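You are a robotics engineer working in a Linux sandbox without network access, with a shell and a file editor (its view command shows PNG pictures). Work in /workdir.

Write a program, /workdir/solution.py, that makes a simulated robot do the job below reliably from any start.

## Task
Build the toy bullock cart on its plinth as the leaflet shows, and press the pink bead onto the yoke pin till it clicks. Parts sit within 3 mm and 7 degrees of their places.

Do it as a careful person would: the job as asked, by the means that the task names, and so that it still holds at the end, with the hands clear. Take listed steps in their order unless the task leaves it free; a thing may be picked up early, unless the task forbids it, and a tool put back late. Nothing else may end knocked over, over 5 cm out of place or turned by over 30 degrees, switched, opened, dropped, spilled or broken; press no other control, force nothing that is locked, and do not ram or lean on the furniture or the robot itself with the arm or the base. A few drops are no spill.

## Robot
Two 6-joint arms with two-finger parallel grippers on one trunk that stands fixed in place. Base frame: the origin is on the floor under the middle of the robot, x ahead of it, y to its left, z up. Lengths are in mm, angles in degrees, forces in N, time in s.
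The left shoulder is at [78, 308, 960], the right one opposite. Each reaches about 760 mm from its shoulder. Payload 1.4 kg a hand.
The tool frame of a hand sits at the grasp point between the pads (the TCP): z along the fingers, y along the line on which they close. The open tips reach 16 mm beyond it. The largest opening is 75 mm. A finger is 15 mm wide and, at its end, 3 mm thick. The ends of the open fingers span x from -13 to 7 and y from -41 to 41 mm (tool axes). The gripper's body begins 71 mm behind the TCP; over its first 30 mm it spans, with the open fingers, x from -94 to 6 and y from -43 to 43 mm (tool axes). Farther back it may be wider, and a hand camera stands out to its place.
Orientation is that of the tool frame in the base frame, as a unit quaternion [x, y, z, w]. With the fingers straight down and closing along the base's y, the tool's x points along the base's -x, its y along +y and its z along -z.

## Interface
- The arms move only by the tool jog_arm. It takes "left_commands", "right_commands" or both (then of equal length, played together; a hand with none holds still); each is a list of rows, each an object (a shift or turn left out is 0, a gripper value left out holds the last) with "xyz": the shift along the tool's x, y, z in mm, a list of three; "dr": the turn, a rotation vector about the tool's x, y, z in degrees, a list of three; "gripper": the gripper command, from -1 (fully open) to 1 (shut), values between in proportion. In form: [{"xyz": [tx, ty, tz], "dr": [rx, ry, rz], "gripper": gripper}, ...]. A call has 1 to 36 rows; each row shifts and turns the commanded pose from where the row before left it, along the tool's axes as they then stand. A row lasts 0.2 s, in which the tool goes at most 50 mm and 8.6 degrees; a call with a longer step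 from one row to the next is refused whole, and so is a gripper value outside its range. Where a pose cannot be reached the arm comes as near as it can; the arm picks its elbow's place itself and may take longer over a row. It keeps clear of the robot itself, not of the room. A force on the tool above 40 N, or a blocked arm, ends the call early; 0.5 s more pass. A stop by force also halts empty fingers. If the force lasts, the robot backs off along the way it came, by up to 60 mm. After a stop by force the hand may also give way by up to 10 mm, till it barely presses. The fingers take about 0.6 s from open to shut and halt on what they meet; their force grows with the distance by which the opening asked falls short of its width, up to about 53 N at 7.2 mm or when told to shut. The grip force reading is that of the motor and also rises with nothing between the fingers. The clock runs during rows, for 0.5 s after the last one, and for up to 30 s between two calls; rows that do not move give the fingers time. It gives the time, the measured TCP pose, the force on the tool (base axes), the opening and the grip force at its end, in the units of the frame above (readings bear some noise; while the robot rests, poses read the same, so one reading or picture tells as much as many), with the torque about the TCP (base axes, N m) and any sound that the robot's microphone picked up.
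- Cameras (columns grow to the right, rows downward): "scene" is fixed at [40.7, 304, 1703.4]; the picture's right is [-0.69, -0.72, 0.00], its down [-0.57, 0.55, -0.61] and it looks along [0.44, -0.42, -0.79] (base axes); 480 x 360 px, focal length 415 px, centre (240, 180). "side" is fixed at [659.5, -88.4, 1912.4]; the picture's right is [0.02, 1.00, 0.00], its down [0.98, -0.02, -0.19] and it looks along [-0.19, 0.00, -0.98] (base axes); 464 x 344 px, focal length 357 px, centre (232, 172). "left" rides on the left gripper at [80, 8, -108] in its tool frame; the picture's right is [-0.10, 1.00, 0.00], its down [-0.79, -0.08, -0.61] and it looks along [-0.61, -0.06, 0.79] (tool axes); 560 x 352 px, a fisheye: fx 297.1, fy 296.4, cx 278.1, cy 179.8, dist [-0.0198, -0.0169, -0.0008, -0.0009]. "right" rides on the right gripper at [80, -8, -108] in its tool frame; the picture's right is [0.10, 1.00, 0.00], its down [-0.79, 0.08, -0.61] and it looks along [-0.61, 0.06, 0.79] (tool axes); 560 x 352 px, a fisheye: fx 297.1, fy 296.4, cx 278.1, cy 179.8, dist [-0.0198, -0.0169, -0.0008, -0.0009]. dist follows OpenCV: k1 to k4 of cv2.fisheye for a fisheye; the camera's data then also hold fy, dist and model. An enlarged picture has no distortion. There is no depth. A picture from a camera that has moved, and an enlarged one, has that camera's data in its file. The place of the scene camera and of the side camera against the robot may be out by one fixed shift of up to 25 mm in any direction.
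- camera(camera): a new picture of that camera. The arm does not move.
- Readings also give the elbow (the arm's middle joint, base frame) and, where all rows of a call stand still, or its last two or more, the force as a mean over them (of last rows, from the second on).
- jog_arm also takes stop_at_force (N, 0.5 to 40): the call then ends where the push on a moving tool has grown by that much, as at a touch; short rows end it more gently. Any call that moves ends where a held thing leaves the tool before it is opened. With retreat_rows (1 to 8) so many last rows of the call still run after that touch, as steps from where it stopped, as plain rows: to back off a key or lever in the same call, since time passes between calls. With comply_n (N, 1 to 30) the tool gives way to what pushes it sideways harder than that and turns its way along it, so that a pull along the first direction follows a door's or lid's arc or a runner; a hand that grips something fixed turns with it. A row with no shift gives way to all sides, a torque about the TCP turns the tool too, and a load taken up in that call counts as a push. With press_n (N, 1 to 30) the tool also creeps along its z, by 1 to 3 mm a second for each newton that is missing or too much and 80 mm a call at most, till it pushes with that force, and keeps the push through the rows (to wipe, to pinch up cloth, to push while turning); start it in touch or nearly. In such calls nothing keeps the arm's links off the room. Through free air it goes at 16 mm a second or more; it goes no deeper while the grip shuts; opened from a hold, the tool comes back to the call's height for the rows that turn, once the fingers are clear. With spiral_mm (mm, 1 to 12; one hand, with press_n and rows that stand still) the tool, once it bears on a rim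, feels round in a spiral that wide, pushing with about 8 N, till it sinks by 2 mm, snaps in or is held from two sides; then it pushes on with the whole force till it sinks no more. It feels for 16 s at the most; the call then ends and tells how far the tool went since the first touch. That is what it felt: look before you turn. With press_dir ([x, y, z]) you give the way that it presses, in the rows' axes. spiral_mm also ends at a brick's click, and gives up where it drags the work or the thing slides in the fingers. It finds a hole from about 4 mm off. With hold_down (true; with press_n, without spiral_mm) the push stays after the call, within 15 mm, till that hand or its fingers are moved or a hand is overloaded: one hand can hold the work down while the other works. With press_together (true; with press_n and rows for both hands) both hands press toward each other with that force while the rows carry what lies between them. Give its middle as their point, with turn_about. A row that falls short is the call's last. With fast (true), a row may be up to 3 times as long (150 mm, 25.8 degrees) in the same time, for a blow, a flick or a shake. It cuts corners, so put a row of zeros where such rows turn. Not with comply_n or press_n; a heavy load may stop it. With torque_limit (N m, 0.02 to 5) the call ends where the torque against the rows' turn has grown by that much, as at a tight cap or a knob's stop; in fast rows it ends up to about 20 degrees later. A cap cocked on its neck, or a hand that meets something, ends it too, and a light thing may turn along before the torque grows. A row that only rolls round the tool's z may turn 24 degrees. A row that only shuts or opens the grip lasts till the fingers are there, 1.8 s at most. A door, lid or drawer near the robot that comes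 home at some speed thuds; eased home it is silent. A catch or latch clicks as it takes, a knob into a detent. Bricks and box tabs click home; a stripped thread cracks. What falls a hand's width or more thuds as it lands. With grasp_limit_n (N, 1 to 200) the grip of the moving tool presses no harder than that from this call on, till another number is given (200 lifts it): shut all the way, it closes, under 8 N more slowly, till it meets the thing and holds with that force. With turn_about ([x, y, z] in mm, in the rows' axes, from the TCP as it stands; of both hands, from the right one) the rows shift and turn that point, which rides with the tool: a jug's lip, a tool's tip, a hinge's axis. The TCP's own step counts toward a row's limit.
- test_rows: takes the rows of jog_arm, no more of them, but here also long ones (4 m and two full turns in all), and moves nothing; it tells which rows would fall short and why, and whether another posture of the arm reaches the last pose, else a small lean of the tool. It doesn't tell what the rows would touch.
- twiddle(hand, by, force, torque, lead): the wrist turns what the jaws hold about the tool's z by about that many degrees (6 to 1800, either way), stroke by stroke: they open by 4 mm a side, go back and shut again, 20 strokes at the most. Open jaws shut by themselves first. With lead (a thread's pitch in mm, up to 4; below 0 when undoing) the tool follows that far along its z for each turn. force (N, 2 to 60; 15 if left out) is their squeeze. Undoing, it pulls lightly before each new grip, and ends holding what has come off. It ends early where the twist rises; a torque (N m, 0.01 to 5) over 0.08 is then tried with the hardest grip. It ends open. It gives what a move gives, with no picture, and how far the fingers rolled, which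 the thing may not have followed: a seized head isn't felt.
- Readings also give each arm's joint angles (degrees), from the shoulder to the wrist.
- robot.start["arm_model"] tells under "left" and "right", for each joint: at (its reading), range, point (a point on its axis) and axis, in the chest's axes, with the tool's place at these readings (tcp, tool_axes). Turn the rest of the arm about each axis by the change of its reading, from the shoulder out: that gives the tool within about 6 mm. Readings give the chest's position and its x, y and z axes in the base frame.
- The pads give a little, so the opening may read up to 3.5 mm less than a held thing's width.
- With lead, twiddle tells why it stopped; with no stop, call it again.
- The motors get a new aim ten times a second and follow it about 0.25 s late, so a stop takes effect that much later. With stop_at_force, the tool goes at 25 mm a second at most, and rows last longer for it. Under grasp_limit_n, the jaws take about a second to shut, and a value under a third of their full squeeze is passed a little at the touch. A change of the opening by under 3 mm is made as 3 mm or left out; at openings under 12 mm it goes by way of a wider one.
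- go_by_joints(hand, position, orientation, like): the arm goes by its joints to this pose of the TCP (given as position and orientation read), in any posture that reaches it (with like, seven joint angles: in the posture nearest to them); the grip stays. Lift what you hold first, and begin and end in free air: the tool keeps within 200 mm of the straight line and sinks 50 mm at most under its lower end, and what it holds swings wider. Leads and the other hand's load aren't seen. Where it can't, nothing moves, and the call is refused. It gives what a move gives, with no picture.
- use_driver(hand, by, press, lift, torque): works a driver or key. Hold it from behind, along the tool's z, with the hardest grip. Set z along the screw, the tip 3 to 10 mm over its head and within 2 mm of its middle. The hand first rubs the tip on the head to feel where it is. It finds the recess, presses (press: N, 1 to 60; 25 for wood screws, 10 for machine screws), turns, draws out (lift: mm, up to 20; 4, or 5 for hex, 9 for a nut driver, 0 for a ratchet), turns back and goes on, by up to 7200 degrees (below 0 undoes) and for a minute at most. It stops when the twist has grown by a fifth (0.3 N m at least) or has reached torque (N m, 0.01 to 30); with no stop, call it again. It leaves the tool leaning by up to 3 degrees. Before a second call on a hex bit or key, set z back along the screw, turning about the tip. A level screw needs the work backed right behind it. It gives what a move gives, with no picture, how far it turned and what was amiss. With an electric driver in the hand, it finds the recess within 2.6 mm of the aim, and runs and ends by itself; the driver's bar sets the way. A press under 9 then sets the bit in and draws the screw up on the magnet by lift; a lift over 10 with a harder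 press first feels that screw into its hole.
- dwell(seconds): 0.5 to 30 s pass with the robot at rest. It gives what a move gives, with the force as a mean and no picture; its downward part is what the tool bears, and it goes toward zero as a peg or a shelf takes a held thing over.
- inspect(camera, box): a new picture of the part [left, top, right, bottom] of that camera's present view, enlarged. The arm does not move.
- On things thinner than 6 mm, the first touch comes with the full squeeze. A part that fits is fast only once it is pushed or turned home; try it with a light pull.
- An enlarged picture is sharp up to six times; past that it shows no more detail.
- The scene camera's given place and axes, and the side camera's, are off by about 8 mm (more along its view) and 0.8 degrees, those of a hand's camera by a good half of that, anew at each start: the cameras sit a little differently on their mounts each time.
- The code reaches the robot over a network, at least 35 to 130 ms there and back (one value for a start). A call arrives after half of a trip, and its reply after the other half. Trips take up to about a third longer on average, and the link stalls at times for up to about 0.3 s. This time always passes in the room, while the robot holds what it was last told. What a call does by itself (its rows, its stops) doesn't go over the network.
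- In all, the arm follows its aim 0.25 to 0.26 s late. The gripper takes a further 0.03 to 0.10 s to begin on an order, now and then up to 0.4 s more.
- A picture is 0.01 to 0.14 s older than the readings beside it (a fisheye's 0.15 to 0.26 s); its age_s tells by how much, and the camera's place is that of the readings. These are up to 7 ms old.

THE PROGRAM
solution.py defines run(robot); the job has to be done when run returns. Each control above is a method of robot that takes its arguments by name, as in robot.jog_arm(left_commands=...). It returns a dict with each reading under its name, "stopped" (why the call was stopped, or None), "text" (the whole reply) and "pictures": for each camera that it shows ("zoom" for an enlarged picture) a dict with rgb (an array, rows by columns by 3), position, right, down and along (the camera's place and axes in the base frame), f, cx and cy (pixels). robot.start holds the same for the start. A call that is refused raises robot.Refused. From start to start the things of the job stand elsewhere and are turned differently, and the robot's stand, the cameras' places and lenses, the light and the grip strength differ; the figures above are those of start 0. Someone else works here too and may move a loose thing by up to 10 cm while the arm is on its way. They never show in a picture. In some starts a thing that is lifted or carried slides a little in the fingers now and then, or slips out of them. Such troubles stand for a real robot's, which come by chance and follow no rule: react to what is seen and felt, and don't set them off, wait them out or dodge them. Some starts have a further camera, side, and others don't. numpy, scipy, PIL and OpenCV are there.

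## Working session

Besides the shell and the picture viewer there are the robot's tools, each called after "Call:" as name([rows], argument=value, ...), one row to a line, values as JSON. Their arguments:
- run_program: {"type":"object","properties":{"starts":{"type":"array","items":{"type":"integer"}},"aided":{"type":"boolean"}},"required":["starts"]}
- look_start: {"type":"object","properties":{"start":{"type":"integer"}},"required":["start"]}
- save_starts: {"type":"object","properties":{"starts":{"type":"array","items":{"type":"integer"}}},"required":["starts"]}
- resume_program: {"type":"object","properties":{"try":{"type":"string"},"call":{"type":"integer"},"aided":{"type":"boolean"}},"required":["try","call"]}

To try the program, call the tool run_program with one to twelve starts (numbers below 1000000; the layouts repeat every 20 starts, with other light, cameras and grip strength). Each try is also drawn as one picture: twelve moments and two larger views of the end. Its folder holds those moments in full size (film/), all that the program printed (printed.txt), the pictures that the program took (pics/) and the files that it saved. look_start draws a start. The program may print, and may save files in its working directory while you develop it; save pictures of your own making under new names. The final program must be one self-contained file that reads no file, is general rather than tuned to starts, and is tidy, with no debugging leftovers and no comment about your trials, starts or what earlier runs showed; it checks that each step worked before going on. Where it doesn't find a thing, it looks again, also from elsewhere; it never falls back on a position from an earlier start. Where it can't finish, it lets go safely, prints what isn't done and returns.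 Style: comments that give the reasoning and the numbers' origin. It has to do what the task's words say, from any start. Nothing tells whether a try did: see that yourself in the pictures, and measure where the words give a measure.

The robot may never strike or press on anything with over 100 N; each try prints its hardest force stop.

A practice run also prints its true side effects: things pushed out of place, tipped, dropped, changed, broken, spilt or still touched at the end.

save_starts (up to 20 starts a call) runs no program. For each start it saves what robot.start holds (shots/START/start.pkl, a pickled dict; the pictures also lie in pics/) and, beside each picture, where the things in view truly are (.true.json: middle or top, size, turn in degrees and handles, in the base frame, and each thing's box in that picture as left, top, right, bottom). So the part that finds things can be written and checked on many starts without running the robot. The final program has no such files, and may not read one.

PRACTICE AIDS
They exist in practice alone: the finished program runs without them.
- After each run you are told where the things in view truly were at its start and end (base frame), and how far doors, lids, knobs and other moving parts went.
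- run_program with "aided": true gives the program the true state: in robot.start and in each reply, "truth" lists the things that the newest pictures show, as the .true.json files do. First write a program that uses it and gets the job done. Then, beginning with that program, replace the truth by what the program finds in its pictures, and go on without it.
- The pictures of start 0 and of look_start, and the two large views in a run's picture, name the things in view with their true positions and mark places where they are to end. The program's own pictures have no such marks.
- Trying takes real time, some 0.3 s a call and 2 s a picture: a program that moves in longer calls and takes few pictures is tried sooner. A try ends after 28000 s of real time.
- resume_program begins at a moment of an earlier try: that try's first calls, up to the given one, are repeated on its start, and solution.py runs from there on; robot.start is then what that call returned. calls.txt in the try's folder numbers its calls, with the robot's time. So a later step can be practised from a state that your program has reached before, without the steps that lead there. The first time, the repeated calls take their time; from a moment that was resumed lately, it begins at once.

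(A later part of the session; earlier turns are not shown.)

```bash
cd /workdir && cat src/g_plan*
```

```text
# ---------------------------------------------------------------- planning grasps and ways

class Grasps:
    """All ways to hold a kind of part: tool poses in its frame (grasps, symmetric copies), widths and costs."""

    def __init__(self, kind):
        points, found = kind.shape.points, []
        for point, closing, cost in kind.pinches:
            for side in (1, -1)[:1 if kind.round else 2]:
                across = along(side * np.array(closing), point) @ turn(X, 90 * DEG)
                x, y, z = carry(inverse(across), points).T
                width = 2 * abs(y[(np.hypot(x, z) < 4) & (abs(y) < OPEN / 2)]).max()
                if cost >= 5:       # by two edges
                    width = 2 * abs(y[np.hypot(x, z) < 7]).max()
                near = points[abs(y) > width / 2 - 0.5]
                for angle, depth in itertools.product(range(0, 360, 12), (3, 8, 11.5)):
                    tool = across @ turn(Y, angle * DEG) @ shift(0, 0, -depth)
                    if self.fits(carry(inverse(tool), near), width) and carry(inverse(tool), kind.shape.extremes)[:, 2].min() > -62:
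                        found.append((tool, width, cost + 0.8 * (depth / 11.5) ** 4, depth))
        tools, self.widths, self.costs, self.depths = map(np.array, zip(*found))
        self.tools = kind.copies @ tools[:, None]

    @staticmethod
    def fits(points, width):
        """Whether fingers that close to that width meet the part nowhere but at the pinch."""
        x, y, z = points.T
        back, front, inner, outer = finger_spans(z)
        gap = abs(y) - width / 2
        return not np.any((z < 17.5) & (x > back - 1.5) & (x < front + 1.5) & (gap > inner + 0.7) & (gap < outer + 8))


def hand_balls():
    """Balls (x, y, z, radius, finger) that cover the hand, with margins that grow away from the fingertips."""
    balls, z = [], 14.0
    while z > -70:
        back, front, _, outer = finger_spans(z)
        radius = max(2, 0.5 * outer)
        balls += [(x, side * (outer - radius), z, radius + 0.5 + 0.05 * (16 - z), side) for side in (1, -1)
                  for x in np.linspace(back + radius, front - radius, int((front - back) / radius / 1.9) + 1)]
        z -= 1.7 * radius
    balls += [(x, y, -83, 19, 0) for x in (-84, -57, -30, -3) for y in (-39, -13, 13, 39)]
    balls += [(-44, 0, z, 38, 0) for z in (-110, -135)] + [(-44, 0, -166, 54, 0)]
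    balls += [(x, 0, -119, 17, 0) for x in (10, 32, 54)] + [(x, y, -114, 21, 0) for x in (72, 84) for y in (-6, 6)]
    return np.array(balls)


HAND_BALLS = hand_balls()
CHEST_FRONT, CHEST_TOP = 125, 965


def arm_balls(side, joints, openings):
    """Centres and radii of the balls of the hand and the forearm, in each of these postures."""
    poses = link_poses(side, joints)
    centres = HAND_BALLS[:, :3] + np.asarray(openings)[..., None, None] / 2 * HAND_BALLS[:, 4:] * Y
    elbow, wrist = poses[1][:, None, :3, 3], poses[2][:, None, :3, 3]
    forearm = wrist + np.linspace(0, 1, 6)[:, None] * (elbow - wrist)
    return np.hstack([carry(poses[-1], centres), forearm]), np.r_[HAND_BALLS[:, 3], np.full(6, 55)]


class Room:
    """Tells how far an arm stays from the things on the table, from the table and from the robot's chest."""

    FAR = 30

    def __init__(self, world, without=None):
        self.world = world
        things = [thing for thing in world.scenery if isinstance(thing, Thing) and not thing.rides_on(without)]
        self.tree = cKDTree(np.vstack([np.zeros((1, 3))] + [carry(thing.pose(), thing.shape.points) for thing in things]))

    def gaps(self, centres, radii):
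        gaps = np.minimum(centres[..., 2] - TABLE_TOP, np.maximum(centres[..., 0] - CHEST_FRONT, centres[..., 2] - CHEST_TOP))
        for these in radii < 8, (radii >= 8) & (radii < 25), radii >= 25:
            if these.any():
                distances = self.tree.query(centres[:, these], distance_upper_bound=radii[these].max() + self.FAR)[0]
                gaps[:, these] = np.minimum(gaps[:, these], distances)
        return np.minimum((gaps - radii).min(1), self.FAR)

    def arm_gaps(self, hand, joints, openings):
        return self.gaps(*arm_balls(hand.side, joints, openings))

    def costs(self, hand, tools, openings, lift, exact=True):
        """The cost of taking or leaving a part with the tool at each of these poses: the open hand comes or goes
        along its z, the part along the lift. If not exact, only the ground is reckoned with."""
        costs = np.full(len(tools), np.inf)
        tips = carry(tools, np.array([(x, y, 15) for x in (-6, 6) for y in (-1, 1)]) * np.c_[np.ones(len(tools)), openings / 2 + 2,
                                                                                       np.ones(len(tools))][:, None])
        index = np.flatnonzero((tools[:, 2, 2] < 0.1) & (tips[..., 2].min(1) > TABLE_TOP))
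        joints = hand.joints_for(tools[index])
        index, joints = index[np.isfinite(strain(joints))], joints[np.isfinite(strain(joints))]
        postures = [joints, hand.joints_for(tools[index] @ shift(-BACK_OFF * Z)), hand.joints_for(shift(lift) @ tools[index])]
        lean = angle_between(tools[index, :3, 2], -Z) / (50 * DEG)
        costs[index] = np.max([strain(joints) for joints in postures], 0) + lean ** 2
        keep = np.isfinite(costs[index])
        postures.insert(1, (postures[0] + postures[1]) / 2)
        for joints in postures if exact else postures[:1]:
            these = index[keep]
            if len(these):
                centres, radii = arm_balls(hand.side, joints[keep], openings[these])
                gaps = self.gaps(centres, radii) if exact else (centres[..., 2] - self.world.ground(centres) - radii).min(1)
                costs[these] += np.where(gaps > 0, (4 if joints is postures[0] else 1) * np.exp(-gaps / 3), np.inf)
                keep = np.isfinite(costs[index])
        return costs


BACK_OFF = 45       # how far from a grasp the open hand waits


def outside_cart(points):
    """How far points (in the plinth's frame) lie outside the plinth and the lanes along which the wheels come."""
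    flat = points[..., :2]
    return np.minimum((abs(flat) - PLINTH_HALF).max(-1), (abs(flat - (BED_X, 0)) - (25, 95)).max(-1))


class Station:
    """A pose in which a part rests: on the ground (no base), or fitted to a base along its own z, that deep.
    The tips are the points of the part that go in first; unless given, the end of a peg."""

    def __init__(self, base, local, depth=0.0, tips=None):
        self.base, self.local, self.depth = base, local, depth
        self.tips = np.array([-depth * Z] if tips is None else tips, float)

    def pose(self):
        return self.local if self.base is None else self.base.pose() @ self.local

    def way_out(self):
        return Z if self.base is None else self.pose()[:3, 2]

    def mouths(self):
        """Where the tips are as they first touch."""
        return carry(self.pose(), self.tips + self.depth * Z)

    def lift(self):
        return (self.depth + 22) * self.way_out()

    def misfit(self, part):
        """The part's pose relative to the station, as the symmetric copy that fits best."""
        poses = inverse(self.pose()) @ part.pose() @ inverse(part.kind.copies)
        return poses[np.argmax(np.trace(poses, axis1=1, axis2=2))]

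    def holds(self, part):
        """Whether the part sits here, with some margin to the 3 mm and 7 degrees that are allowed."""
        misfit = self.misfit(part)
        turned = angle_between(misfit[:3, 2], Z) if part.kind.round else np.linalg.norm(rotvec(misfit))
        return np.linalg.norm(carry(misfit, self.tips) - self.tips, axis=1).max() < 2.5 and turned < 5.5 * DEG


class Route:
    """The cheapest way to bring a part to one of its goals, if need be by putting it down and taking it anew."""

    REGRASP = 7

    def __init__(self, world, hands, part, goals, spare):
        self.world, self.hands, self.part, self.goals, self.spare = world, hands, part, goals, spare
        self.room = Room(world, part)
        if part.kind.grasps is None:
            part.kind.grasps = Grasps(part.kind)
        if goals is None:       # anywhere out of the way
            spots = self.spots()
            self.goals = goals = spots[::len(spots) // 17 + 1]
        self.grasps, self.stations = part.kind.grasps, list(goals)
        self.tables, self.exact = [self.table(goal, True).min(-1) for goal in goals], set(range(len(goals)))

    def opening(self, width, station):
        """Fingers that leave a fitted part open less than those that come for a loose one."""
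        return np.clip(width + (7 if station in self.goals and station.depth else self.spare), 13, OPEN)

    def table(self, station, exact):
        """Costs by hand, grasp and symmetric copy."""
        tools, shape = (station.pose() @ self.grasps.tools).reshape(-1, 4, 4), self.grasps.tools.shape[:2]
        openings = self.opening(np.repeat(self.grasps.widths, shape[1]), station)
        return np.array([self.room.costs(hand, tools, openings, station.lift(), exact).reshape(shape) + self.grasps.costs[:, None] / 2
                         for hand in self.hands])

    def spots(self):
        """Free, level places within easy reach, with the part in all its steady poses; and the free holes made for it."""
        world, shape = self.world, self.part.shape
        grid = np.array([(x, y, 0.0) for x in range(260, 580, 15) for y in range(-600, 600, 15)])
        rims = world.ground(grid[:, None] + (shape.reach + 8) * SPREAD_OUT[::5])
        grid[:, 2] = rims.max(1)
        others = self.room.tree.data[self.room.tree.data[:, 2] > world.ground(self.room.tree.data) + 3]
        free = cKDTree(others[:, :2]).query(grid[:, :2])[0] - shape.reach
        handy = abs(np.hypot(grid[:, 0] - 60, abs(grid[:, 1]) - 300) - 420)
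        worth = np.minimum(free, 60) - 0.15 * handy
        worth[(np.ptp(rims, axis=1) > 0) | (free < 12) | ~world.on_table(grid, shape.reach + 30)] = -np.inf
        for pose in world.plinth.pose(), world.plinth_place:
            worth[outside_cart(carry(inverse(pose), grid)) < shape.reach + 15] = -np.inf
        stations = [Station(tray, pose, -shape.points[:, 2].min()) for tray, pose in self.part.homes
                    if self.part not in world.racked
                    and self.room.tree.query(carry(tray.pose() @ pose, 20 * Z))[0] > 14]
        for side in (1, 1, 1, -1, -1, -1, 0, 0):        # some for each hand, some between them
            here = np.where(side * grid[:, 1] > 0 if side else abs(grid[:, 1]) < 220, worth, -np.inf)
            if here.max() > -np.inf:
                point = grid[here.argmax()]
                worth[np.linalg.norm(grid - point, axis=1) < 90] = -np.inf
                poses = world.settle(shape, shift(point) @ self.part.kind.steady_turns @ shift(-shape.middle))
                stations += [Station(None, pose) for pose in poses]
        return stations

    def best(self, first_costs):
        """The number of the best next station and the whole cost, given what it costs to get to each station."""
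        totals = first_costs(True)
        if totals[:len(self.goals)].min() < self.REGRASP + 2:
            return totals[:len(self.goals)].argmin(), totals[:len(self.goals)].min()
        if len(self.stations) == len(self.goals):
            self.stations += self.spots()
            self.tables += [self.table(station, False).min(-1) for station in self.stations[len(self.goals):]]
        while True:
            tables = np.array(self.tables)
            to_go = np.where(np.arange(len(tables)) < len(self.goals), 0, np.inf)
            for _ in range(3):
                holding = (tables + to_go[:, None, None]).min(0)
                to_go = np.minimum(to_go, (tables + holding).min((1, 2)) + self.REGRASP)
            totals = first_costs(False) + to_go
            chain = [totals.argmin()]
            while chain[-1] >= len(self.goals) and len(chain) < 4:
                chain.append(np.argmin((tables[chain[-1]] + tables).min((1, 2)) + to_go + np.isin(range(len(tables)), chain) * 99))
            if self.exact.issuperset(chain) or totals.min() == np.inf:
                return chain[0], totals.min()
            for number in set(chain) - self.exact:
                self.tables[number] = self.table(self.stations[number], True).min(-1)
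                self.exact.add(number)

    def pick(self, station, penalty):
        """The hand, the grasp's width and its tool pose (in the part's frame) to take the part from where it rests."""
        table = self.table(station, True) + penalty
        number, cost = self.best(lambda _: (table.min(-1) + np.array(self.tables)).min((1, 2)))
        if cost == np.inf:
            return None
        hand, grasp, copy = np.unravel_index(np.argmin(table + self.tables[number][..., None]), table.shape)
        self.cost, self.next = cost, self.stations[number]
        return self.hands[hand], self.grasps.widths[grasp], self.grasps.tools[grasp, copy]

    def put(self, hand):
        """The next station for the part as it really sits in the hand, and the symmetric copy to go for."""
        tools, known, self.room = self.part.kind.copies @ inverse(self.part.local), {}, Room(self.world, self.part)

        def costs(number):
            station, exact = self.stations[number], number in self.exact
            if (number, exact) not in known:
                openings = np.full(len(tools), self.opening(hand.width + 1, station))
                known[number, exact] = self.room.costs(hand, station.pose() @ tools, openings, station.lift(), exact)
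            return known[number, exact]

        number, cost = self.best(lambda _: np.array([costs(number).min() for number in range(len(self.stations))]))
        return None if cost == np.inf else (self.stations[number], self.part.kind.copies[costs(number).argmin()])
```

```bash
cd /workdir && cat src/h_move*
```

```text
# ---------------------------------------------------------------- getting about, and looking

def around(point, radius):
    return point + radius * SPREAD_OUT


class Robot:
    """Both arms and all cameras, with what is known of the things."""

    PARKED = np.array([75, -5, 95, 80, 0, 0]) * DEG       # the left hand up and out to its side

    def __init__(self, robot):
        self.world = World()
        self.hands = [Hand(self.world, robot, name) for name in ('left', 'right')]
        self.cameras = [Camera(self.world, robot, name) for name in ('scene', 'side') if name in robot.start['pictures']]
        self.not_at = {name: [] for name in self.world.kinds}      # places that looked right from afar, and weren't

    def other(self, hand):
        return self.hands[hand is self.hands[0]]

    def balls(self, hand, joints, opening):
        """The balls that cover an arm and what it holds, in each of these postures."""
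        centres, radii = arm_balls(hand.side, joints, np.full(len(joints), opening))
        if hand.held is not None:
            points = hand.held.shape.points
            points = np.vstack([points[(steps(100, 1) * len(points)).astype(int)], hand.held.shape.extremes[::2]])
            centres = np.hstack([centres, carry(link_poses(hand.side, joints)[-1] @ hand.held.local, points)])
            radii = np.r_[radii, np.full(len(points), 2)]
        tools = link_poses(hand.side, joints)[-1]
        return carry(hand.true_pose(tools) @ inverse(tools), centres), radii

    def gaps_between_arms(self, hand, joints):
        other = self.other(hand)
        (mine, radii), (others, other_radii) = self.balls(hand, joints, OPEN), self.balls(other, other.joints[None], other.width)
        some, few = np.flatnonzero((radii > 10) | (np.arange(len(radii)) % 6 == 0)), (other_radii > 10) | (np.arange(len(other_radii)) % 6 == 0)
        distances = np.linalg.norm(mine[:, some, None] - others[0, few], axis=-1)
        return (distances - radii[some, None] - other_radii[few]).min((1, 2))

    def way_to(self, hand, goal, opening):
        """Postures that lead to the goal clear of all things, by raising the arm at either end if need be."""
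        room, best = Room(self.world, hand.held), (-np.inf,)
        for first, last in sorted(itertools.product((0, 6, 13, 22, 34), repeat=2), key=sum):
            path = [hand.joints] + [joints - up * DEG * np.eye(6)[1] for joints, up in ((hand.joints, first), (goal, last)) if up] + [goal]
            joints = np.vstack([np.linspace(a, b, int(abs(b - a).max() / (2 * DEG)) + 2) for a, b in zip(path, path[1:])])
            centres, radii = self.balls(hand, joints, max(opening, hand.width))
            gaps = room.gaps(centres, radii)
            # Near its ends a way can't be clearer than they are.
            travel = np.r_[0, np.cumsum(np.linalg.norm(np.diff(centres[:, 0], axis=0), axis=1))]
            needed = np.minimum(np.minimum(gaps[0] + 0.15 * travel, gaps[-1] + 0.15 * (travel[-1] - travel)), Room.FAR) - 4
            if (gaps - needed).min() > best[0]:
                best = (gaps - needed).min(), path[1:], joints
            if best[0] >= 0:
                break
        return best[1:]

    def travel(self, hand, goal, opening=None, leeway=45):
        """Takes an arm through free air to a posture; the other arm makes way if it has to."""
        if not np.all(np.isfinite(goal)):
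            raise Trouble('the place is out of reach')
        path, joints = self.way_to(hand, goal, hand.width if opening is None else opening)
        if self.gaps_between_arms(hand, joints).min() < min(leeway, self.gaps_between_arms(hand, joints[:1])[0] - 5):
            self.park(self.other(hand))
        hand.go(path, opening=opening)

    def park(self, hand):
        goal = self.PARKED * (hand.side, 1, 1, 1, 1, 1)
        if abs(goal - hand.joints).max() > 5 * DEG:
            hand.go(self.way_to(hand, goal, hand.width)[0])

    def seen_share(self, eye, points, without):
        """The share of the points that nothing hides from the eye."""
        shown = [(thing.shape, thing.pose()) for thing in self.world.scenery if thing not in without.body]
        return np.mean(Stage(shown, eye).cast(unit(points - eye))[0] > np.linalg.norm(points - eye, axis=1) - 3)

    def view(self, hands, points, distances, steep, across=None):
        """Brings the camera of one of these empty hands to where it sees the points, looking down about that
        steeply (degrees) and, if a line of sight is given, across that line. Returns the hand, or None."""
        target, options, room = points.mean(0), [], Room(self.world)
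        azimuth, down, roll, distance = (grid.ravel() for grid in np.meshgrid(
            np.arange(-120, 121, 15) * DEG, np.arange(20, 90, 11) * DEG, np.arange(-90, 91, 30) * DEG, distances))
        # The fingers fill one half of the picture, so the target goes into the other half.
        cameras = (shift(target) @ turn(Z, azimuth) @ turn(Y, down + 90 * DEG) @ turn(Z, roll + 90 * DEG)
                   @ shift(-distance[:, None] * Z) @ turn(X, -15 * DEG))
        for hand in [hand for hand in hands if hand.held is None]:
            joints = hand.joints_for(cameras @ inverse(hand.camera.local))
            costs = (strain(joints) + ((down / DEG - steep) / 25) ** 2 + (distance - distances[0]) / 100
                     + np.linalg.norm(joints - hand.joints, axis=1))
            if across is not None:
                costs += 4 * dot(unit(target - cameras[:, :3, 3]), across) ** 2
            best = np.argsort(np.nan_to_num(costs, nan=np.inf))[:min(300, np.isfinite(costs).sum())]
            if len(best):
                apart = self.gaps_between_arms(hand, joints[best]) > (60 if len(hands) == 1 else -np.inf)
                best = best[apart & (room.gaps(*self.balls(hand, joints[best], OPEN)) > 22)]
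                options += [(costs[k], hand, joints[k], cameras[k, :3, 3]) for k in best]
        best = (np.inf, None, None)
        for cost, hand, joints, eye in sorted(options, key=lambda option: option[0])[:60]:
            if cost < best[0]:
                best = min(best, (cost + 8 * (1 - self.seen_share(eye, points, hand)), hand, joints), key=lambda option: option[0])
        if best[1] is not None:
            self.travel(best[1], best[2], OPEN)
        return best[1]

    def look(self, camera, points, *focus):
        """Takes a picture of these points and corrects the belief by it."""
        return self.see(camera.zoom(points), focus)

    def see(self, picture, focus):
        """If a thing in focus doesn't fit, the picture is read again, allowing for a small and then a large jolt."""
        world = self.world
        things = [thing for thing in world.scenery if isinstance(thing, Thing) and (not focus or thing.shape.reach > 140 or any(
            np.linalg.norm(thing.middle() - other.middle()) < other.shape.reach + 60 for other in focus))]
        things += [finger for hand in self.hands for finger in hand.fingers if picture.camera.hand is not None]
        before, best, strays = world.remember(), (-np.inf,), []
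        for jolt in (0, 1, 3):
            for hand in self.hands:     # the joints have some play even at rest
                hand.wander(0.7 + 12 * jolt ** 2 * (hand is picture.camera.hand or hand.held in focus))
            for thing in strays:
                thing.jolt(jolt)
            support = world.track(picture, things)
            worth = sum(support.get(thing, world.FAIR) for thing in focus) - 0.03 * jolt
            if worth > best[0]:
                best = worth, support, world.remember(), picture.edges
            world.restore(before)
            strays += [thing for thing in focus if support.get(thing, 1) < world.GOOD - 0.05 * (jolt > 0) and thing not in strays]
            if all(best[1].get(thing, 1) >= world.GOOD - 0.07 * (jolt > 0) for thing in focus):
                break
        world.restore(best[2])
        picture.support, picture.edges, picture.jolt = best[1], best[3], jolt
        return picture

    def allowed(self, thing):
        """Where a thing can be: the trays stand to either side, the leaflet behind."""
        low, high = {'left tray': ((330, 100), (750, 520)), 'right tray': ((330, -550), (750, -130)), 'plinth': ((280, -300), (750, 250)),
                     'leaflet': ((680, -500), (1100, 500))}.get(thing.name, ((200, -750), (850, 750)))

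        def allowed(points):
            fine = np.all((points[..., :2] > low) & (points[..., :2] < high), -1)
            if thing.shape.reach < 140:
                fine = fine & self.world.on_table(points, 12)
            for place in self.not_at[thing.name]:
                fine = fine & (np.linalg.norm((points - place)[..., :2], axis=-1) > 18)
            return fine
        return allowed

    def seek_in(self, pictures, things):
        world = self.world
        all_odds = [Odds(picture, world.scenery) for picture in pictures]
        for thing in things:
            if thing not in world.scenery and world.find(thing, all_odds, self.allowed(thing)):
                thing.checked = False
                if thing.shape.reach > 140:
                    for picture in pictures:
                        world.track(picture, [other for other in world.scenery if other.rides_on(thing)])

    @staticmethod
    def patch(x, y, half_x, half_y):
        return np.array([(x + a, y + b, z) for a in (-half_x, half_x) for b in (-half_y, half_y) for z in (TABLE_TOP, TABLE_TOP + 60)])

    def search(self, things, near=None):
        """Seeks whichever of these things have no known place: with the fixed cameras, then from above with a hand."""
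        world = self.world

        def missing():
            return [thing for thing in things if thing not in world.scenery]

        for camera in self.cameras:
            if missing():
                for hand in self.hands:
                    self.park(hand)
                pictures = [self.look(camera, self.patch(520, y, 260, 250)) for y in (-400, -30, 340)]
                if world.table not in world.scenery:
                    wide = camera.zoom(self.patch(620, 0, 400, 700) + 250 * np.outer(np.arange(8) == 7, Z))
                    world.see_table(pictures + [wide])
                    self.seek_in(pictures, [world.left_tray, world.right_tray, world.plinth])
                    self.seek_in([wide], [world.leaflet])
                self.seek_in(pictures, things)
        edge = world.table.pose()[0, 3] + world.table.shape.points[:, 0].min()
        places = [np.array([edge + x, y, TABLE_TOP + 20]) for x in (110, 330) for y in (-480, -240, 0, 240, 480)]
        while missing() and places:
            first = missing()[0]
            hint = near if near is not None else (500, 350 if first.name in ('linchpin', 'bead') else -450, TABLE_TOP)
            place = places.pop(np.argmin(np.linalg.norm(np.subtract(places, hint), axis=1)))
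            hand = self.view(self.hands, around(place + 70 * Z, 1)[:1], (300, 360), 70)
            if hand is not None:
                self.seek_in([self.look(hand.camera, self.patch(*place[:2], 140, 150))], things)
        return not missing()

    def refind(self, thing, picture, radius):
        """Finds a thing anew near its believed place, however it may lie there."""
        world, place, before = self.world, thing.middle(), self.world.remember()
        world.forget(thing)
        found = world.find(thing, [Odds(picture, world.scenery)], lambda points: np.linalg.norm(
            (points - place)[..., :2], axis=-1) < radius, [(None, thing.pose())])
        if found:
            world.scenery += [other for other in before[2] if other.rides_on(thing) and other not in world.scenery]
        else:
            world.restore(before)
        thing.checked = found
        return found

    def spot(self, camera, thing, points):
        """Whether a thing shows about where it is believed to be; in doubt it is sought anew around there."""
        picture = self.look(camera, points, thing)
        return picture.support.get(thing, 0) >= World.GOOD or self.refind(thing, picture, 20 + thing.shape.reach / 2)

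    def locate(self, thing):
        """Makes sure, from near by, where and how a thing lies."""
        for _ in range(5):
            if thing in self.world.scenery and thing.checked:
                return
            if not self.search([thing], thing.middle() if thing.local[:3, 3].any() else None):
                break
            place, reach = thing.middle(), thing.shape.reach
            hand = self.view(self.hands, around(place + reach * Z, 1)[:1], (170 + reach, 240 + reach, 320 + reach), 65)
            if hand is not None and (self.refind(thing, self.look(hand.camera, around(place, reach + 40)), 45)
                                     or self.refind(thing, self.look(hand.camera, around(place, reach + 120)), 150)):
                return
            self.not_at[thing.name].append(place)
            self.world.forget(thing)
        self.not_at[thing.name] = []
        raise Trouble(f'the {thing.name} is nowhere to be seen')
```

```bash
cd /workdir && cat src/i_job*; cat x4.py; cat hook.py
```

```text
# ---------------------------------------------------------------- picking and fitting

class Fitter(Robot):
    @staticmethod
    def span(hand, part):
        """Points that a picture of the part at the fingertips has to hold."""
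        points = carry(part.pose(), part.shape.extremes)
        points = points[np.linalg.norm(points - hand.pose()[:3, 3], axis=1) < 110]
        return np.vstack([points, around(hand.pose() @ (0, 0, 10, 1) @ np.eye(4, 3), 45)])

    def reach_for(self, part, goals):
        """Chooses a grasp that leads to one of the goals, and brings the open hand before it."""
        for _ in range(4):
            self.locate(part)
            rest = Station(None, part.pose(), 0 if part.parent is None else 12)
            for spare in (14, 8):
                route = Route(self.world, self.hands, part, goals, spare)
                choice = route.pick(rest, 0)
                if choice:
                    break
            else:
                raise Trouble(f'there is no way to take the {part.name} to its place')
            hand, width, grasp = choice
            tool = part.pose() @ grasp
            log('pick', part.name, hand.name, 'cost %.1f' % route.cost, 'direct' if route.next in route.goals else 'via', 'w %.1f' % width,
                'at', tool[:3, 3].round(), 'z', tool[:3, 2].round(2), 'grasp', grasp[:3, 3].round(), 'q', (hand.joints_for(tool) / DEG).round())
            self.travel(hand, hand.joints_for(tool @ shift(-BACK_OFF * Z)), route.opening(width, None))
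            part.jolt(0.5)
            if self.spot(hand.camera, part, np.vstack([self.span(hand, part), around(tool[:3, 3], 50)])):
                copies = part.kind.copies @ grasp
                changes = inverse(tool) @ part.pose() @ copies
                best = np.argmax(np.trace(changes, axis1=1, axis2=2))
                if np.linalg.norm(changes[best, :3, 3]) < 12 and np.linalg.norm(rotvec(changes[best])) < 12 * DEG:
                    return hand, route, width, copies[best]
        raise Trouble(f'the {part.name} does not stay where it is seen')

    def pick(self, part, goals):
        """Takes a part in a way that leads to one of its goals. Returns the hand and the route."""
        hand, route, width, grasp = self.reach_for(part, goals)

        def tool(gap=0):
            return part.pose() @ grasp @ shift(-gap * Z)

        def miss():
            return (inverse(hand.pose()) @ tool())[:3, 3]

        hand.slide(*[tool(0.8 * BACK_OFF)] * int(np.linalg.norm(miss()[:2]) > 3), tool(2))
        for _ in range(3):
            part.jolt(0.3)
            if self.look(hand.camera, self.span(hand, part), part).support.get(part, 0) < World.FAIR:
                part.checked = False
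                raise Trouble(f'the {part.name} is not between the fingers')
            if hand.trim(np.zeros((1, 3)), tool()[None, :3, 3], 1.8) < 6:
                break
        aside = miss()[1]
        log('  grasp error', miss().round(1), (rotvec(inverse(hand.pose()) @ tool()) / DEG).round(1))
        hand.grip(0)
        log('  width', hand.width)
        if not -4.5 < hand.width - width < 2.5:         # the pads give by up to 3.5 mm
            part.checked = False
            raise Trouble(f'the fingers closed to {hand.width:.0f} mm on the {part.name}, not to {width:.0f} mm')
        part.hand_over(hand)
        part.local, hand.held = shift(-aside * Y) @ part.local, part
        part.loosen(3, np.array([0.8, 1, 0.8]))
        hand.slide(shift(35 * Z) @ hand.pose(), pace=0.3)
        return hand, route

    def put_down(self, hand, station, copy):
        part = hand.held

        def tool(gap):
            return shift(gap * Z) @ station.pose() @ copy @ inverse(part.local)

        log('put', part.name, 'at', station.pose()[:3, 3].round(), 'up', station.pose()[:3, 2].round(2), 'z', tool(0)[:3, 2].round(2))
        self.travel(hand, hand.joints_for(tool(25)))
        self.look(hand.camera, around(part.middle(), min(part.shape.reach + 80, 150)), part)
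        hand.slide(tool(-2), pace=0.3, free=False)
        self.release(hand, None)
        part.put(None, self.world.settle(part.shape, station.pose() @ copy), 0.1, 0.1)
        part.jolt(1.5)
        self.spot(hand.camera, part, around(part.middle(), min(part.shape.reach + 40, 150)))

    def release(self, hand, base):
        """Opens the fingers as far as there is room for, and draws them back."""
        part, hand.held = hand.held, None
        part.hand_over(base)
        openings = np.clip(hand.width + np.array([20, 14, 9]), 13, OPEN)
        gaps = Room(self.world, part).arm_gaps(hand, np.tile(hand.joints, (3, 1)), openings)
        hand.grip(openings[np.argmax(np.minimum(gaps, 2.5))])
        hand.slide(hand.pose() @ shift(-BACK_OFF * Z), pace=0.4)

    def shaken(self, hand):
        """After a touch, the hand may have bent, the part slid in it, the plinth shifted and the bed rocked."""
        hand.wander(30)
        if hand.held is not None:
            hand.held.loosen(1.5, 0.5)
        self.world.plinth.jolt(0.6)
        for part in self.world.parts:
            if part.rides_on(self.world.plinth):
                part.loosen(0.7, 0.15)

    def fit_in(self, hand, station, copy):
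        """Fits the held part while its own camera and that of the other hand watch from two sides."""
        part, base, depth, tips = hand.held, station.base, station.depth, carry(inverse(copy), station.tips)

        def tool(gap):
            return shift(gap * station.way_out()) @ station.pose() @ copy @ inverse(part.local)

        def miss():
            """Where the tips are, from their seats and along the station's axes."""
            return carry(inverse(station.pose()) @ part.pose(), tips) - station.tips

        def tilt():
            return np.linalg.norm(rotvec(station.misfit(part))[:2 if part.kind.round else 3])

        def watch(*cameras, radius=50):
            seen = {}
            for camera in cameras:
                before = miss()
                points = np.vstack([around(station.mouths().mean(0), radius), station.mouths(), self.span(hand, part)])
                for thing, support in self.look(camera, points, part, base).support.items():
                    seen[thing] = max(support, seen.get(thing, 0))
                log('   miss', miss().round(2).tolist(), 'was', before.round(1).tolist(), (rotvec(station.misfit(part)) / DEG).round(1),
                    'sd', np.sqrt(np.diag(part.doubt(base, station.mouths()[0]))).round(2))
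            for thing in part, base:
                if seen.get(thing, 1) < World.FAIR:
                    raise Trouble(f'the {thing.name} is not where it should be')

        log('fit', part.name, 'at', station.pose()[:3, 3].round(), 'z', tool(0)[:3, 2].round(2), 'q', (hand.joints_for(tool(0)) / DEG).round())
        self.travel(hand, hand.joints_for(tool(depth + 25)))
        part.loosen(1, 0.3)
        watch(hand.camera, radius=80)
        hand.slide(tool(depth + 9), pace=0.3)
        points = np.vstack([station.mouths() + gap * station.way_out() for gap in (2, 8)])
        helper = self.view([self.other(hand)], points, (170, 220, 280, 350), 35, unit(points[0] - hand.camera.pose()[:3, 3]))
        cameras = [hand.camera] + ([] if helper is None else [helper.camera])
        try:
            for _ in range(8):
                watch(*cameras)
                if tilt() > 3 * DEG:
                    hand.slide(tool(depth + 9), pace=0.3)
                elif hand.trim(carry(part.local, tips), station.mouths(), 0.75, station.way_out(), 5) < 7:
                    hand.stab(carry(part.local, tips), station.mouths(), station.way_out(), depth + 2)
                    log('   stabbed', miss().round(2).tolist(), hand.force)
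                    self.shaken(hand)
                    if miss()[:, 2].max() < depth - 3.5:
                        watch(cameras[-1])
                    if miss()[:, 2].max() < depth - 3:
                        break
                    hand.slide(tool(depth + 6), pace=0.3)
                    self.shaken(hand)
            else:
                raise Trouble(f'the {part.name} does not go in')
            for _ in range(3):
                if part.name == 'bead':
                    hand.press(-station.way_out(), 30, 3)
                    log('   pressed', miss().round(2).tolist(), hand.reply['stopped'], hand.reply['text'][-300:].replace('\n', ' | '))
                elif miss()[:, 2].max() > 1.5:
                    hand.slide(tool(-4), pace=0.15, free=False)
                    log('   pushed', miss().round(2).tolist(), hand.force)
                else:
                    break
                self.shaken(hand)
                watch(cameras[-1])
                if miss()[:, 2].max() < 1.5:
                    break
        except Trouble:
            if hand.held is not None:
                hand.slide(shift((depth + 15 - min(miss()[:, 2].min(), depth)) * station.way_out()) @ hand.pose(), pace=0.3)
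            raise
        self.release(hand, base)
        self.shaken(hand)
        part.put(base, station.local @ copy, 2, 1.2)
        part.checked = False
        watch(cameras[-1])
        if not station.holds(part):
            watch(hand.camera)
        if not station.holds(part):
            raise Trouble(f'the {part.name} does not sit right')
        part.checked = True

    def bring(self, part, goals):
        """Takes a part to one of the goals, if need be by way of other places. Returns that goal."""
        for _ in range(5):
            hand = part.parent
            hand, route = (hand, Route(self.world, self.hands, part, goals, 14)) if hand in self.hands else self.pick(part, goals)
            choice = route.put(hand)
            if choice is None:
                raise Trouble(f'there is no place for the {part.name} as it is held')
            (self.fit_in if choice[0].depth else self.put_down)(hand, *choice)
            if choice[0] in route.goals:
                return choice[0]
        raise Trouble(f'the {part.name} got no nearer to its place')


# ---------------------------------------------------------------- the job

def leaflet_steps(world):
    """The parts in the leaflet's order, each with its places."""
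    plinth, bed, sides = world.plinth, world.bed, (1, -1)

    def pair(x):
        return [(x, 0, 0), (-x, 0, 0)]

    def on_deck(xs, ys):
        return [Station(bed, shift(x, y, DECK), 9) for x in xs for y in ys]

    stakes = np.multiply(STAKE_Y, sides)
    return [('bullock', [Station(plinth, shift(POCKET_X, side * POCKET_Y, POCKET_FLOOR), SLAB - POCKET_FLOOR, pair(34)) for side in sides]),
            ('bed', [Station(plinth, shift(BED_X, 0, POST_TOP), 8.7, pair(PEG_X))]),
            ('wheel', [Station(bed, along(side * Y, (0, side * (BOLSTER + HUB + 0.5), AXLE_Z)), 40, [-HUB * Z]) for side in sides]),
            ('linchpin', [Station(bed, shift(0, side * PIN_Y, AXLE_Z + 4.87), 11) for side in sides]),
            ('driver', on_deck([RIDER_X], [0])),
            ('churn', on_deck([-RIDER_X], [0])),
            ('yellow stake', on_deck([0], stakes)),
            ('red stake', on_deck([STAKE_X, -STAKE_X], stakes)),
            ('rail', [Station(bed, shift(0, y, DECK + STAKE_TOP), 12.2, pair(STAKE_X)) for y in stakes]),
            ('yoke', [Station(bed, shift(YOKE_X, 0, POLE_TOP) @ turn(Z, 90 * DEG), 16.6, pair(20))]),
            ('bead', [Station(bed, shift(YOKE_X, 0, 15), 10, [(0, 0, 0)])])]


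class Job(Fitter):
    PATIENCE = 4        # tries at one step

    def __init__(self, robot):
        super().__init__(robot)
        self.steps, self.fitted, self.plinth_ready = leaflet_steps(self.world), {}, False
        for name, stations in self.steps:
            for part in self.world.named(name):
                part.seats = [(station.base, station.local) for station in stations]

    def loose_parts(self):
        return [part for part in self.world.parts if part not in self.world.racked]

    def survey(self):
        world = self.world
        if not self.search([world.left_tray, world.right_tray, world.plinth] + self.loose_parts()):
            log('not all found')
        for part in self.loose_parts():
            self.locate(part)

    def choose_plinth_place(self):
        """Where both arms reach the bed, and one the yoke, without stretching; the trays have to stay clear."""
        world = self.world
        x, y, yaw = (grid.ravel() for grid in np.meshgrid(np.arange(340, 620, 10), np.arange(-200, 160, 10), np.arange(-180, 180, 10)))
        poses = shift(np.c_[x, y, np.full(len(x), TABLE_TOP)]) @ turn(Z, yaw * DEG)
        costs = np.zeros(len(poses))
        for place, side, weight in ((BED_X, 1, 2), (BED_X, -1, 2), (BED_X + YOKE_X, -1, 1), (BED_X + YOKE_X, 1, 0.3)):
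            distance = np.linalg.norm((poses @ (place, 0, 0, 1))[:, :2] - (60, 300 * side), axis=1)
            costs += weight * (np.maximum(0, distance - 470) / 50) ** 2
        corners = carry(poses, [(*(PLINTH_HALF * (a, b)), 0) for a in (1, -1) for b in (1, -1)])
        costs[~world.on_table(corners, 12).all(1)] = np.inf
        fixed = np.vstack([carry(thing.pose(), thing.shape.points[::7]) for thing in (world.left_tray, world.right_tray, world.leaflet)
                           if thing in world.scenery])
        fixed = fixed[fixed[:, 2] < TABLE_TOP + 14]
        loose = [carry(part.pose(), part.shape.extremes) for part in self.loose_parts()]
        best = (np.inf, None)
        for k in np.argsort(costs):
            if costs[k] >= best[0]:
                break
            gap = outside_cart(carry(inverse(poses[k]), fixed)).min()
            if gap > 8:
                crowded = sum(outside_cart(carry(inverse(poses[k]), points)).min() < 14 for points in loose)
                best = min(best, (costs[k] + 5 * np.exp(-gap / 14) + 3 * crowded, k))
        world.plinth_place = world.plinth.pose() if best[1] is None else poses[best[1]]
        log('plinth to', world.plinth_place[:3, 3].round(), yaw[best[1]], 'cost', best[0])

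    def place_plinth(self):
        world = self.world
        self.survey()
        self.choose_plinth_place()
        for part in self.loose_parts():
            if outside_cart(carry(inverse(world.plinth_place) @ part.pose(), part.shape.extremes)).min() < 14:
                self.bring(part, None)
        self.bring(world.plinth, [Station(None, world.plinth_place)])
        self.plinth_ready = True

    def add_part(self, name, stations):
        free = [station for station in stations if station not in self.fitted]
        parts = [part for part in self.world.named(name) if part not in self.fitted.values()]
        # What is in hand or half fitted comes first; of racked parts the nearest, which frees the way to the others.
        part = min(parts, key=lambda part: (part.parent not in self.hands + [free[0].base], part.middle()[0]))
        if part.parent not in self.hands:
            self.locate(part)
        there = [station for station in free if part.parent not in self.hands and station.holds(part)]
        station = there[0] if there else self.bring(part, free)
        part.hand_over(station.base)
        self.fitted[station] = part

    def audit(self):
        """Looks the cart over from near by; a part that isn't seen in its place counts as loose again."""
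        world, unseen = self.world, dict(self.fitted)
        self.locate(world.plinth)
        for _ in range(4):
            if not unseen:
                break
            points = np.array([station.pose() @ part.shape.points[part.shape.points[:, 2].argmax()].tolist().__add__([1]) for station, part in unseen.items()])[:, :3]
            hand = self.view(self.hands, points, (250, 320), 45)
            if hand is None:
                break
            for part in unseen.values():
                part.jolt(0.3)
            support = self.look(hand.camera, np.vstack([around(point, 45) for point in points]), world.plinth, *unseen.values()).support
            world.plinth.checked = support.get(world.plinth, 1) > World.FAIR
            self.locate(world.plinth)
            unseen = {station: part for station, part in unseen.items() if support.get(part, 0) < 0.5 or not station.holds(part)}
        for station, part in unseen.items():
            log('TROUBLE', 'audit', part.name)
            part.checked = False
            del self.fitted[station]
        return not unseen

    def recover(self, let_go):
        """Gets both hands into free air; a held part is put down if so wanted."""
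        for hand in self.hands:
            if hand.held is None and hand.width < OPEN - 3 and Room(self.world).arm_gaps(hand, hand.joints[None], [hand.width])[0] < 8:
                hand.grip(np.clip(hand.width + 9, 13, OPEN))
                hand.slide(hand.pose() @ shift(-BACK_OFF * Z), pace=0.4)
            elif hand.held is not None:
                hand.slide(shift(20 * Z) @ hand.pose(), pace=0.4)
                hand.held.jolt(1)
                if let_go:
                    self.bring(hand.held, None)

    def next_step(self):
        if not self.plinth_ready:
            return 'plinth', self.place_plinth
        for name, stations in self.steps:
            if not all(station in self.fitted for station in stations):
                return name, lambda: self.add_part(name, stations)
        return 'check', self.audit

    def build(self):
        """Does the first step that isn't done, till the finished cart has passed its check."""
        failures, shaken = collections.Counter(), False
        while True:
            name, step = self.next_step()
            try:
                if shaken:
                    shaken = False
                    self.recover(failures[name] % 2 == 0)
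                    if failures[name] > 1 and self.fitted and not self.audit():
                        continue
                checkpoint(self)
                if step() is True:
                    return
                failures[name] = (failures[name] + 1) * (name == 'check')
            except Trouble as trouble:
                log('TROUBLE', trouble)
                failures[name], shaken = failures[name] + 1, True
                if failures[name] >= self.PATIENCE:
                    raise


def log(*words):
    print(*words)


def checkpoint(job):
    pass


def experiment(job):
    import os, json, sys
    start = os.getcwd().split('start')[-1]
    plan = json.load(open('/workdir/plan.json'))
    plan = plan.get(start, plan.get('all', {}))
    if 'only' in plan:
        steps = {name: stations for name, stations in leaflet_steps(job.world)}
        old = dict(job.steps)
        job.steps = [(name, old.get(name, steps[name])[:count]) for name, count in plan['only']]
    job.PATIENCE = plan.get('patience', 4)
    while True:
        try:
            return job.build()
        except Trouble:
            name = job.next_step()[0]
            log('TROUBLE', 'giving up on', name)
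            if name in ('plinth', 'bed', 'check') or not plan.get('skip'):
                raise
            job.steps = [step for step in job.steps if step[0] != name]
            job.recover(True)


def run(robot):
    import sys; sys.path.insert(0,'/workdir'); import hook
    hook.main(globals(),robot)
"""dev hook: appended to the built solution; records replies, draws pictures, logs"""
import sys,os,time,pickle,numpy as np,cv2
sys.path.insert(0,'/workdir')
import dev
LOG=[]
class Rec:
    def __init__(s,robot): s.robot=robot; s.start=robot.start; s.Refused=robot.Refused; s.n=0; s.t=0; s.t0=time.time(); s.limit=json.load(open('/workdir/plan.json')).get('limit',9000); s.f=open('replies.pkl','wb'); pickle.dump(('start',{},robot.start),s.f)
    def __getattr__(s,name):
        def call(**k):
            if time.time()-s.t0>s.limit: raise TimeoutError
            r=getattr(s.robot,name)(**k); s.n+=1; s.t=r.get('t',s.t); pickle.dump((name,k,r),s.f); s.f.flush(); s.last=r; return r
        return call
class Replay:
    class Refused(Exception): pass
    def __init__(s,run,upto=10**9): s.f=open('/workdir/runs/%s/replies.pkl'%run,'rb'); s.start=pickle.load(s.f)[2]; s.n=0; s.t=0; s.upto=upto
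    def __getattr__(s,name):
        def call(**k):
            if s.n>=s.upto: raise EOFError
            n,k0,r=pickle.load(s.f); s.n+=1; s.t=r.get('t',s.t); s.last=r
            if n!=name: raise EOFError('diverged at %d: %s vs %s'%(s.n,n,name))
            return r
        return call
def install(ns,robot,draw='o'):
    t0=time.time(); np.set_printoptions(suppress=True,linewidth=200,legacy='1.25')
    LOG[:]=[open('log.txt','w')]
    def log(*w):
        print('[%d %.0f/%.0f]'%(robot.n,robot.t,time.time()-t0),*w,flush=True,file=LOG[0])
        if w and w[0]=='TROUBLE': print(robot.n,*w[1:])
    ns['log']=log
    if draw: os.makedirs(draw,exist_ok=True)
    look=ns['Robot'].look
    def look2(self,camera,points,*focus):
        p=look(self,camera,points,*focus)
        if draw:
            p.raw=robot.last['pictures']['zoom']['rgb']
            im=dev.overlay(self.world,p,scale=1.5,flip=camera.hand is not None,edges=getattr(p,'edges',[]))
            cv2.imwrite('%s/%04d.jpg'%(draw,robot.n),im[...,::-1],[1,88])
        log('    look',camera.name,'j%d'%p.jolt,' '.join('%s %.2f'%(t.name.split()[-1][:5],v) for t,v in p.support.items() if t in focus or v<.45 and t.name!='finger'))
        return p
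    ns['Robot'].look=look2
    find=ns['World'].find
    def find2(self,thing,odds,allowed,*a):
        del ns['DEBUG'][:]; r=find(self,thing,odds,allowed,*a); b=sorted(ns['DEBUG'],key=lambda d:-d[3])[:2]
        log('    find',thing.name,r,(thing.middle().round(),thing.pose()[:3,2].round(2)) if r else '',['%.0f %.2f %.0f'%d[1:4] for d in b]); return r
    ns['World'].find=find2
    return log


import io,types,traceback,json,glob
def dump(ns,job,path):
    class P(pickle.Pickler):
        def persistent_id(s,o):
            if isinstance(o,(Rec,Replay)): return ('robot',)
            if isinstance(o,type) and ns.get(o.__name__) is o and o.__module__==ns['Job'].__module__: return ('class',o.__name__)
            for k,v in named.items():
                if o is v: return ('obj',k)
        def reducer_override(s,o):
            if type(o).__module__==ns['Job'].__module__ and ns.get(type(o).__name__) is type(o):
                return (blank,(type(o),),o.__dict__)
            return NotImplemented
    w=job.world; named={}
    for k,v in w.kinds.items(): named['k'+k]=v; named['s'+k]=v.shape
    ids={id(v):k for k,v in named.items()}
    def pid(s,o):
        if isinstance(o,(Rec,Replay)): return ('robot',)
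        if isinstance(o,type) and ns.get(o.__name__) is o and o.__module__==ns['Job'].__module__: return ('class',o.__name__)
        if id(o) in ids: return ('obj',ids[id(o)])
    P.persistent_id=pid
    P(open(path,'wb')).dump(job)
def blank(c): return object.__new__(c)
def load(ns,robot,path):
    kinds=ns['make_kinds']()
    class U(pickle.Unpickler):
        def persistent_load(s,p):
            if p[0]=='robot': return robot
            if p[0]=='class': return ns[p[1]]
            return kinds[p[1][1:]] if p[1][0]=='k' else kinds[p[1][1:]].shape
    return U(open(path,'rb')).load()
def main(ns,robot,draw='o'):
    robot=Rec(robot); log=install(ns,robot,draw); os.makedirs('ck',exist_ok=True); job=None
    t=robot.start.get('t',0)
    if t>0:   # resumed: take the checkpoint with this robot time
        for f in sorted(glob.glob('/workdir/runs/*/ck/*.json'),reverse=True):
            c=json.load(open(f))
            if c['start']==os.getcwd().split('start')[-1] and abs(c['t']-t)<0.06:
                job=load(ns,robot,f[:-5]+'.pkl'); robot.n=c['n']; robot.t=t; log('resumed',f); break
        else: print('no checkpoint for t',t); return
    def checkpoint(job):
        dump(ns,job,'ck/%04d.pkl'%robot.n); json.dump(dict(t=robot.t,n=robot.n,start=os.getcwd().split('start')[-1]),open('ck/%04d.json'%robot.n,'w')); log('CHECKPOINT',robot.n,len(job.fitted))
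    ns['checkpoint']=checkpoint
    job=job or ns['Job'](robot)
    try: ns.get('experiment',ns['Job'].build)(job); end='DONE'
    except Exception as e: traceback.print_exc(file=LOG[0]); end='FAILED %r'%e
    log(end); print(end,'fitted',len(job.fitted),'calls',robot.n,'t %.0f'%robot.t)
```

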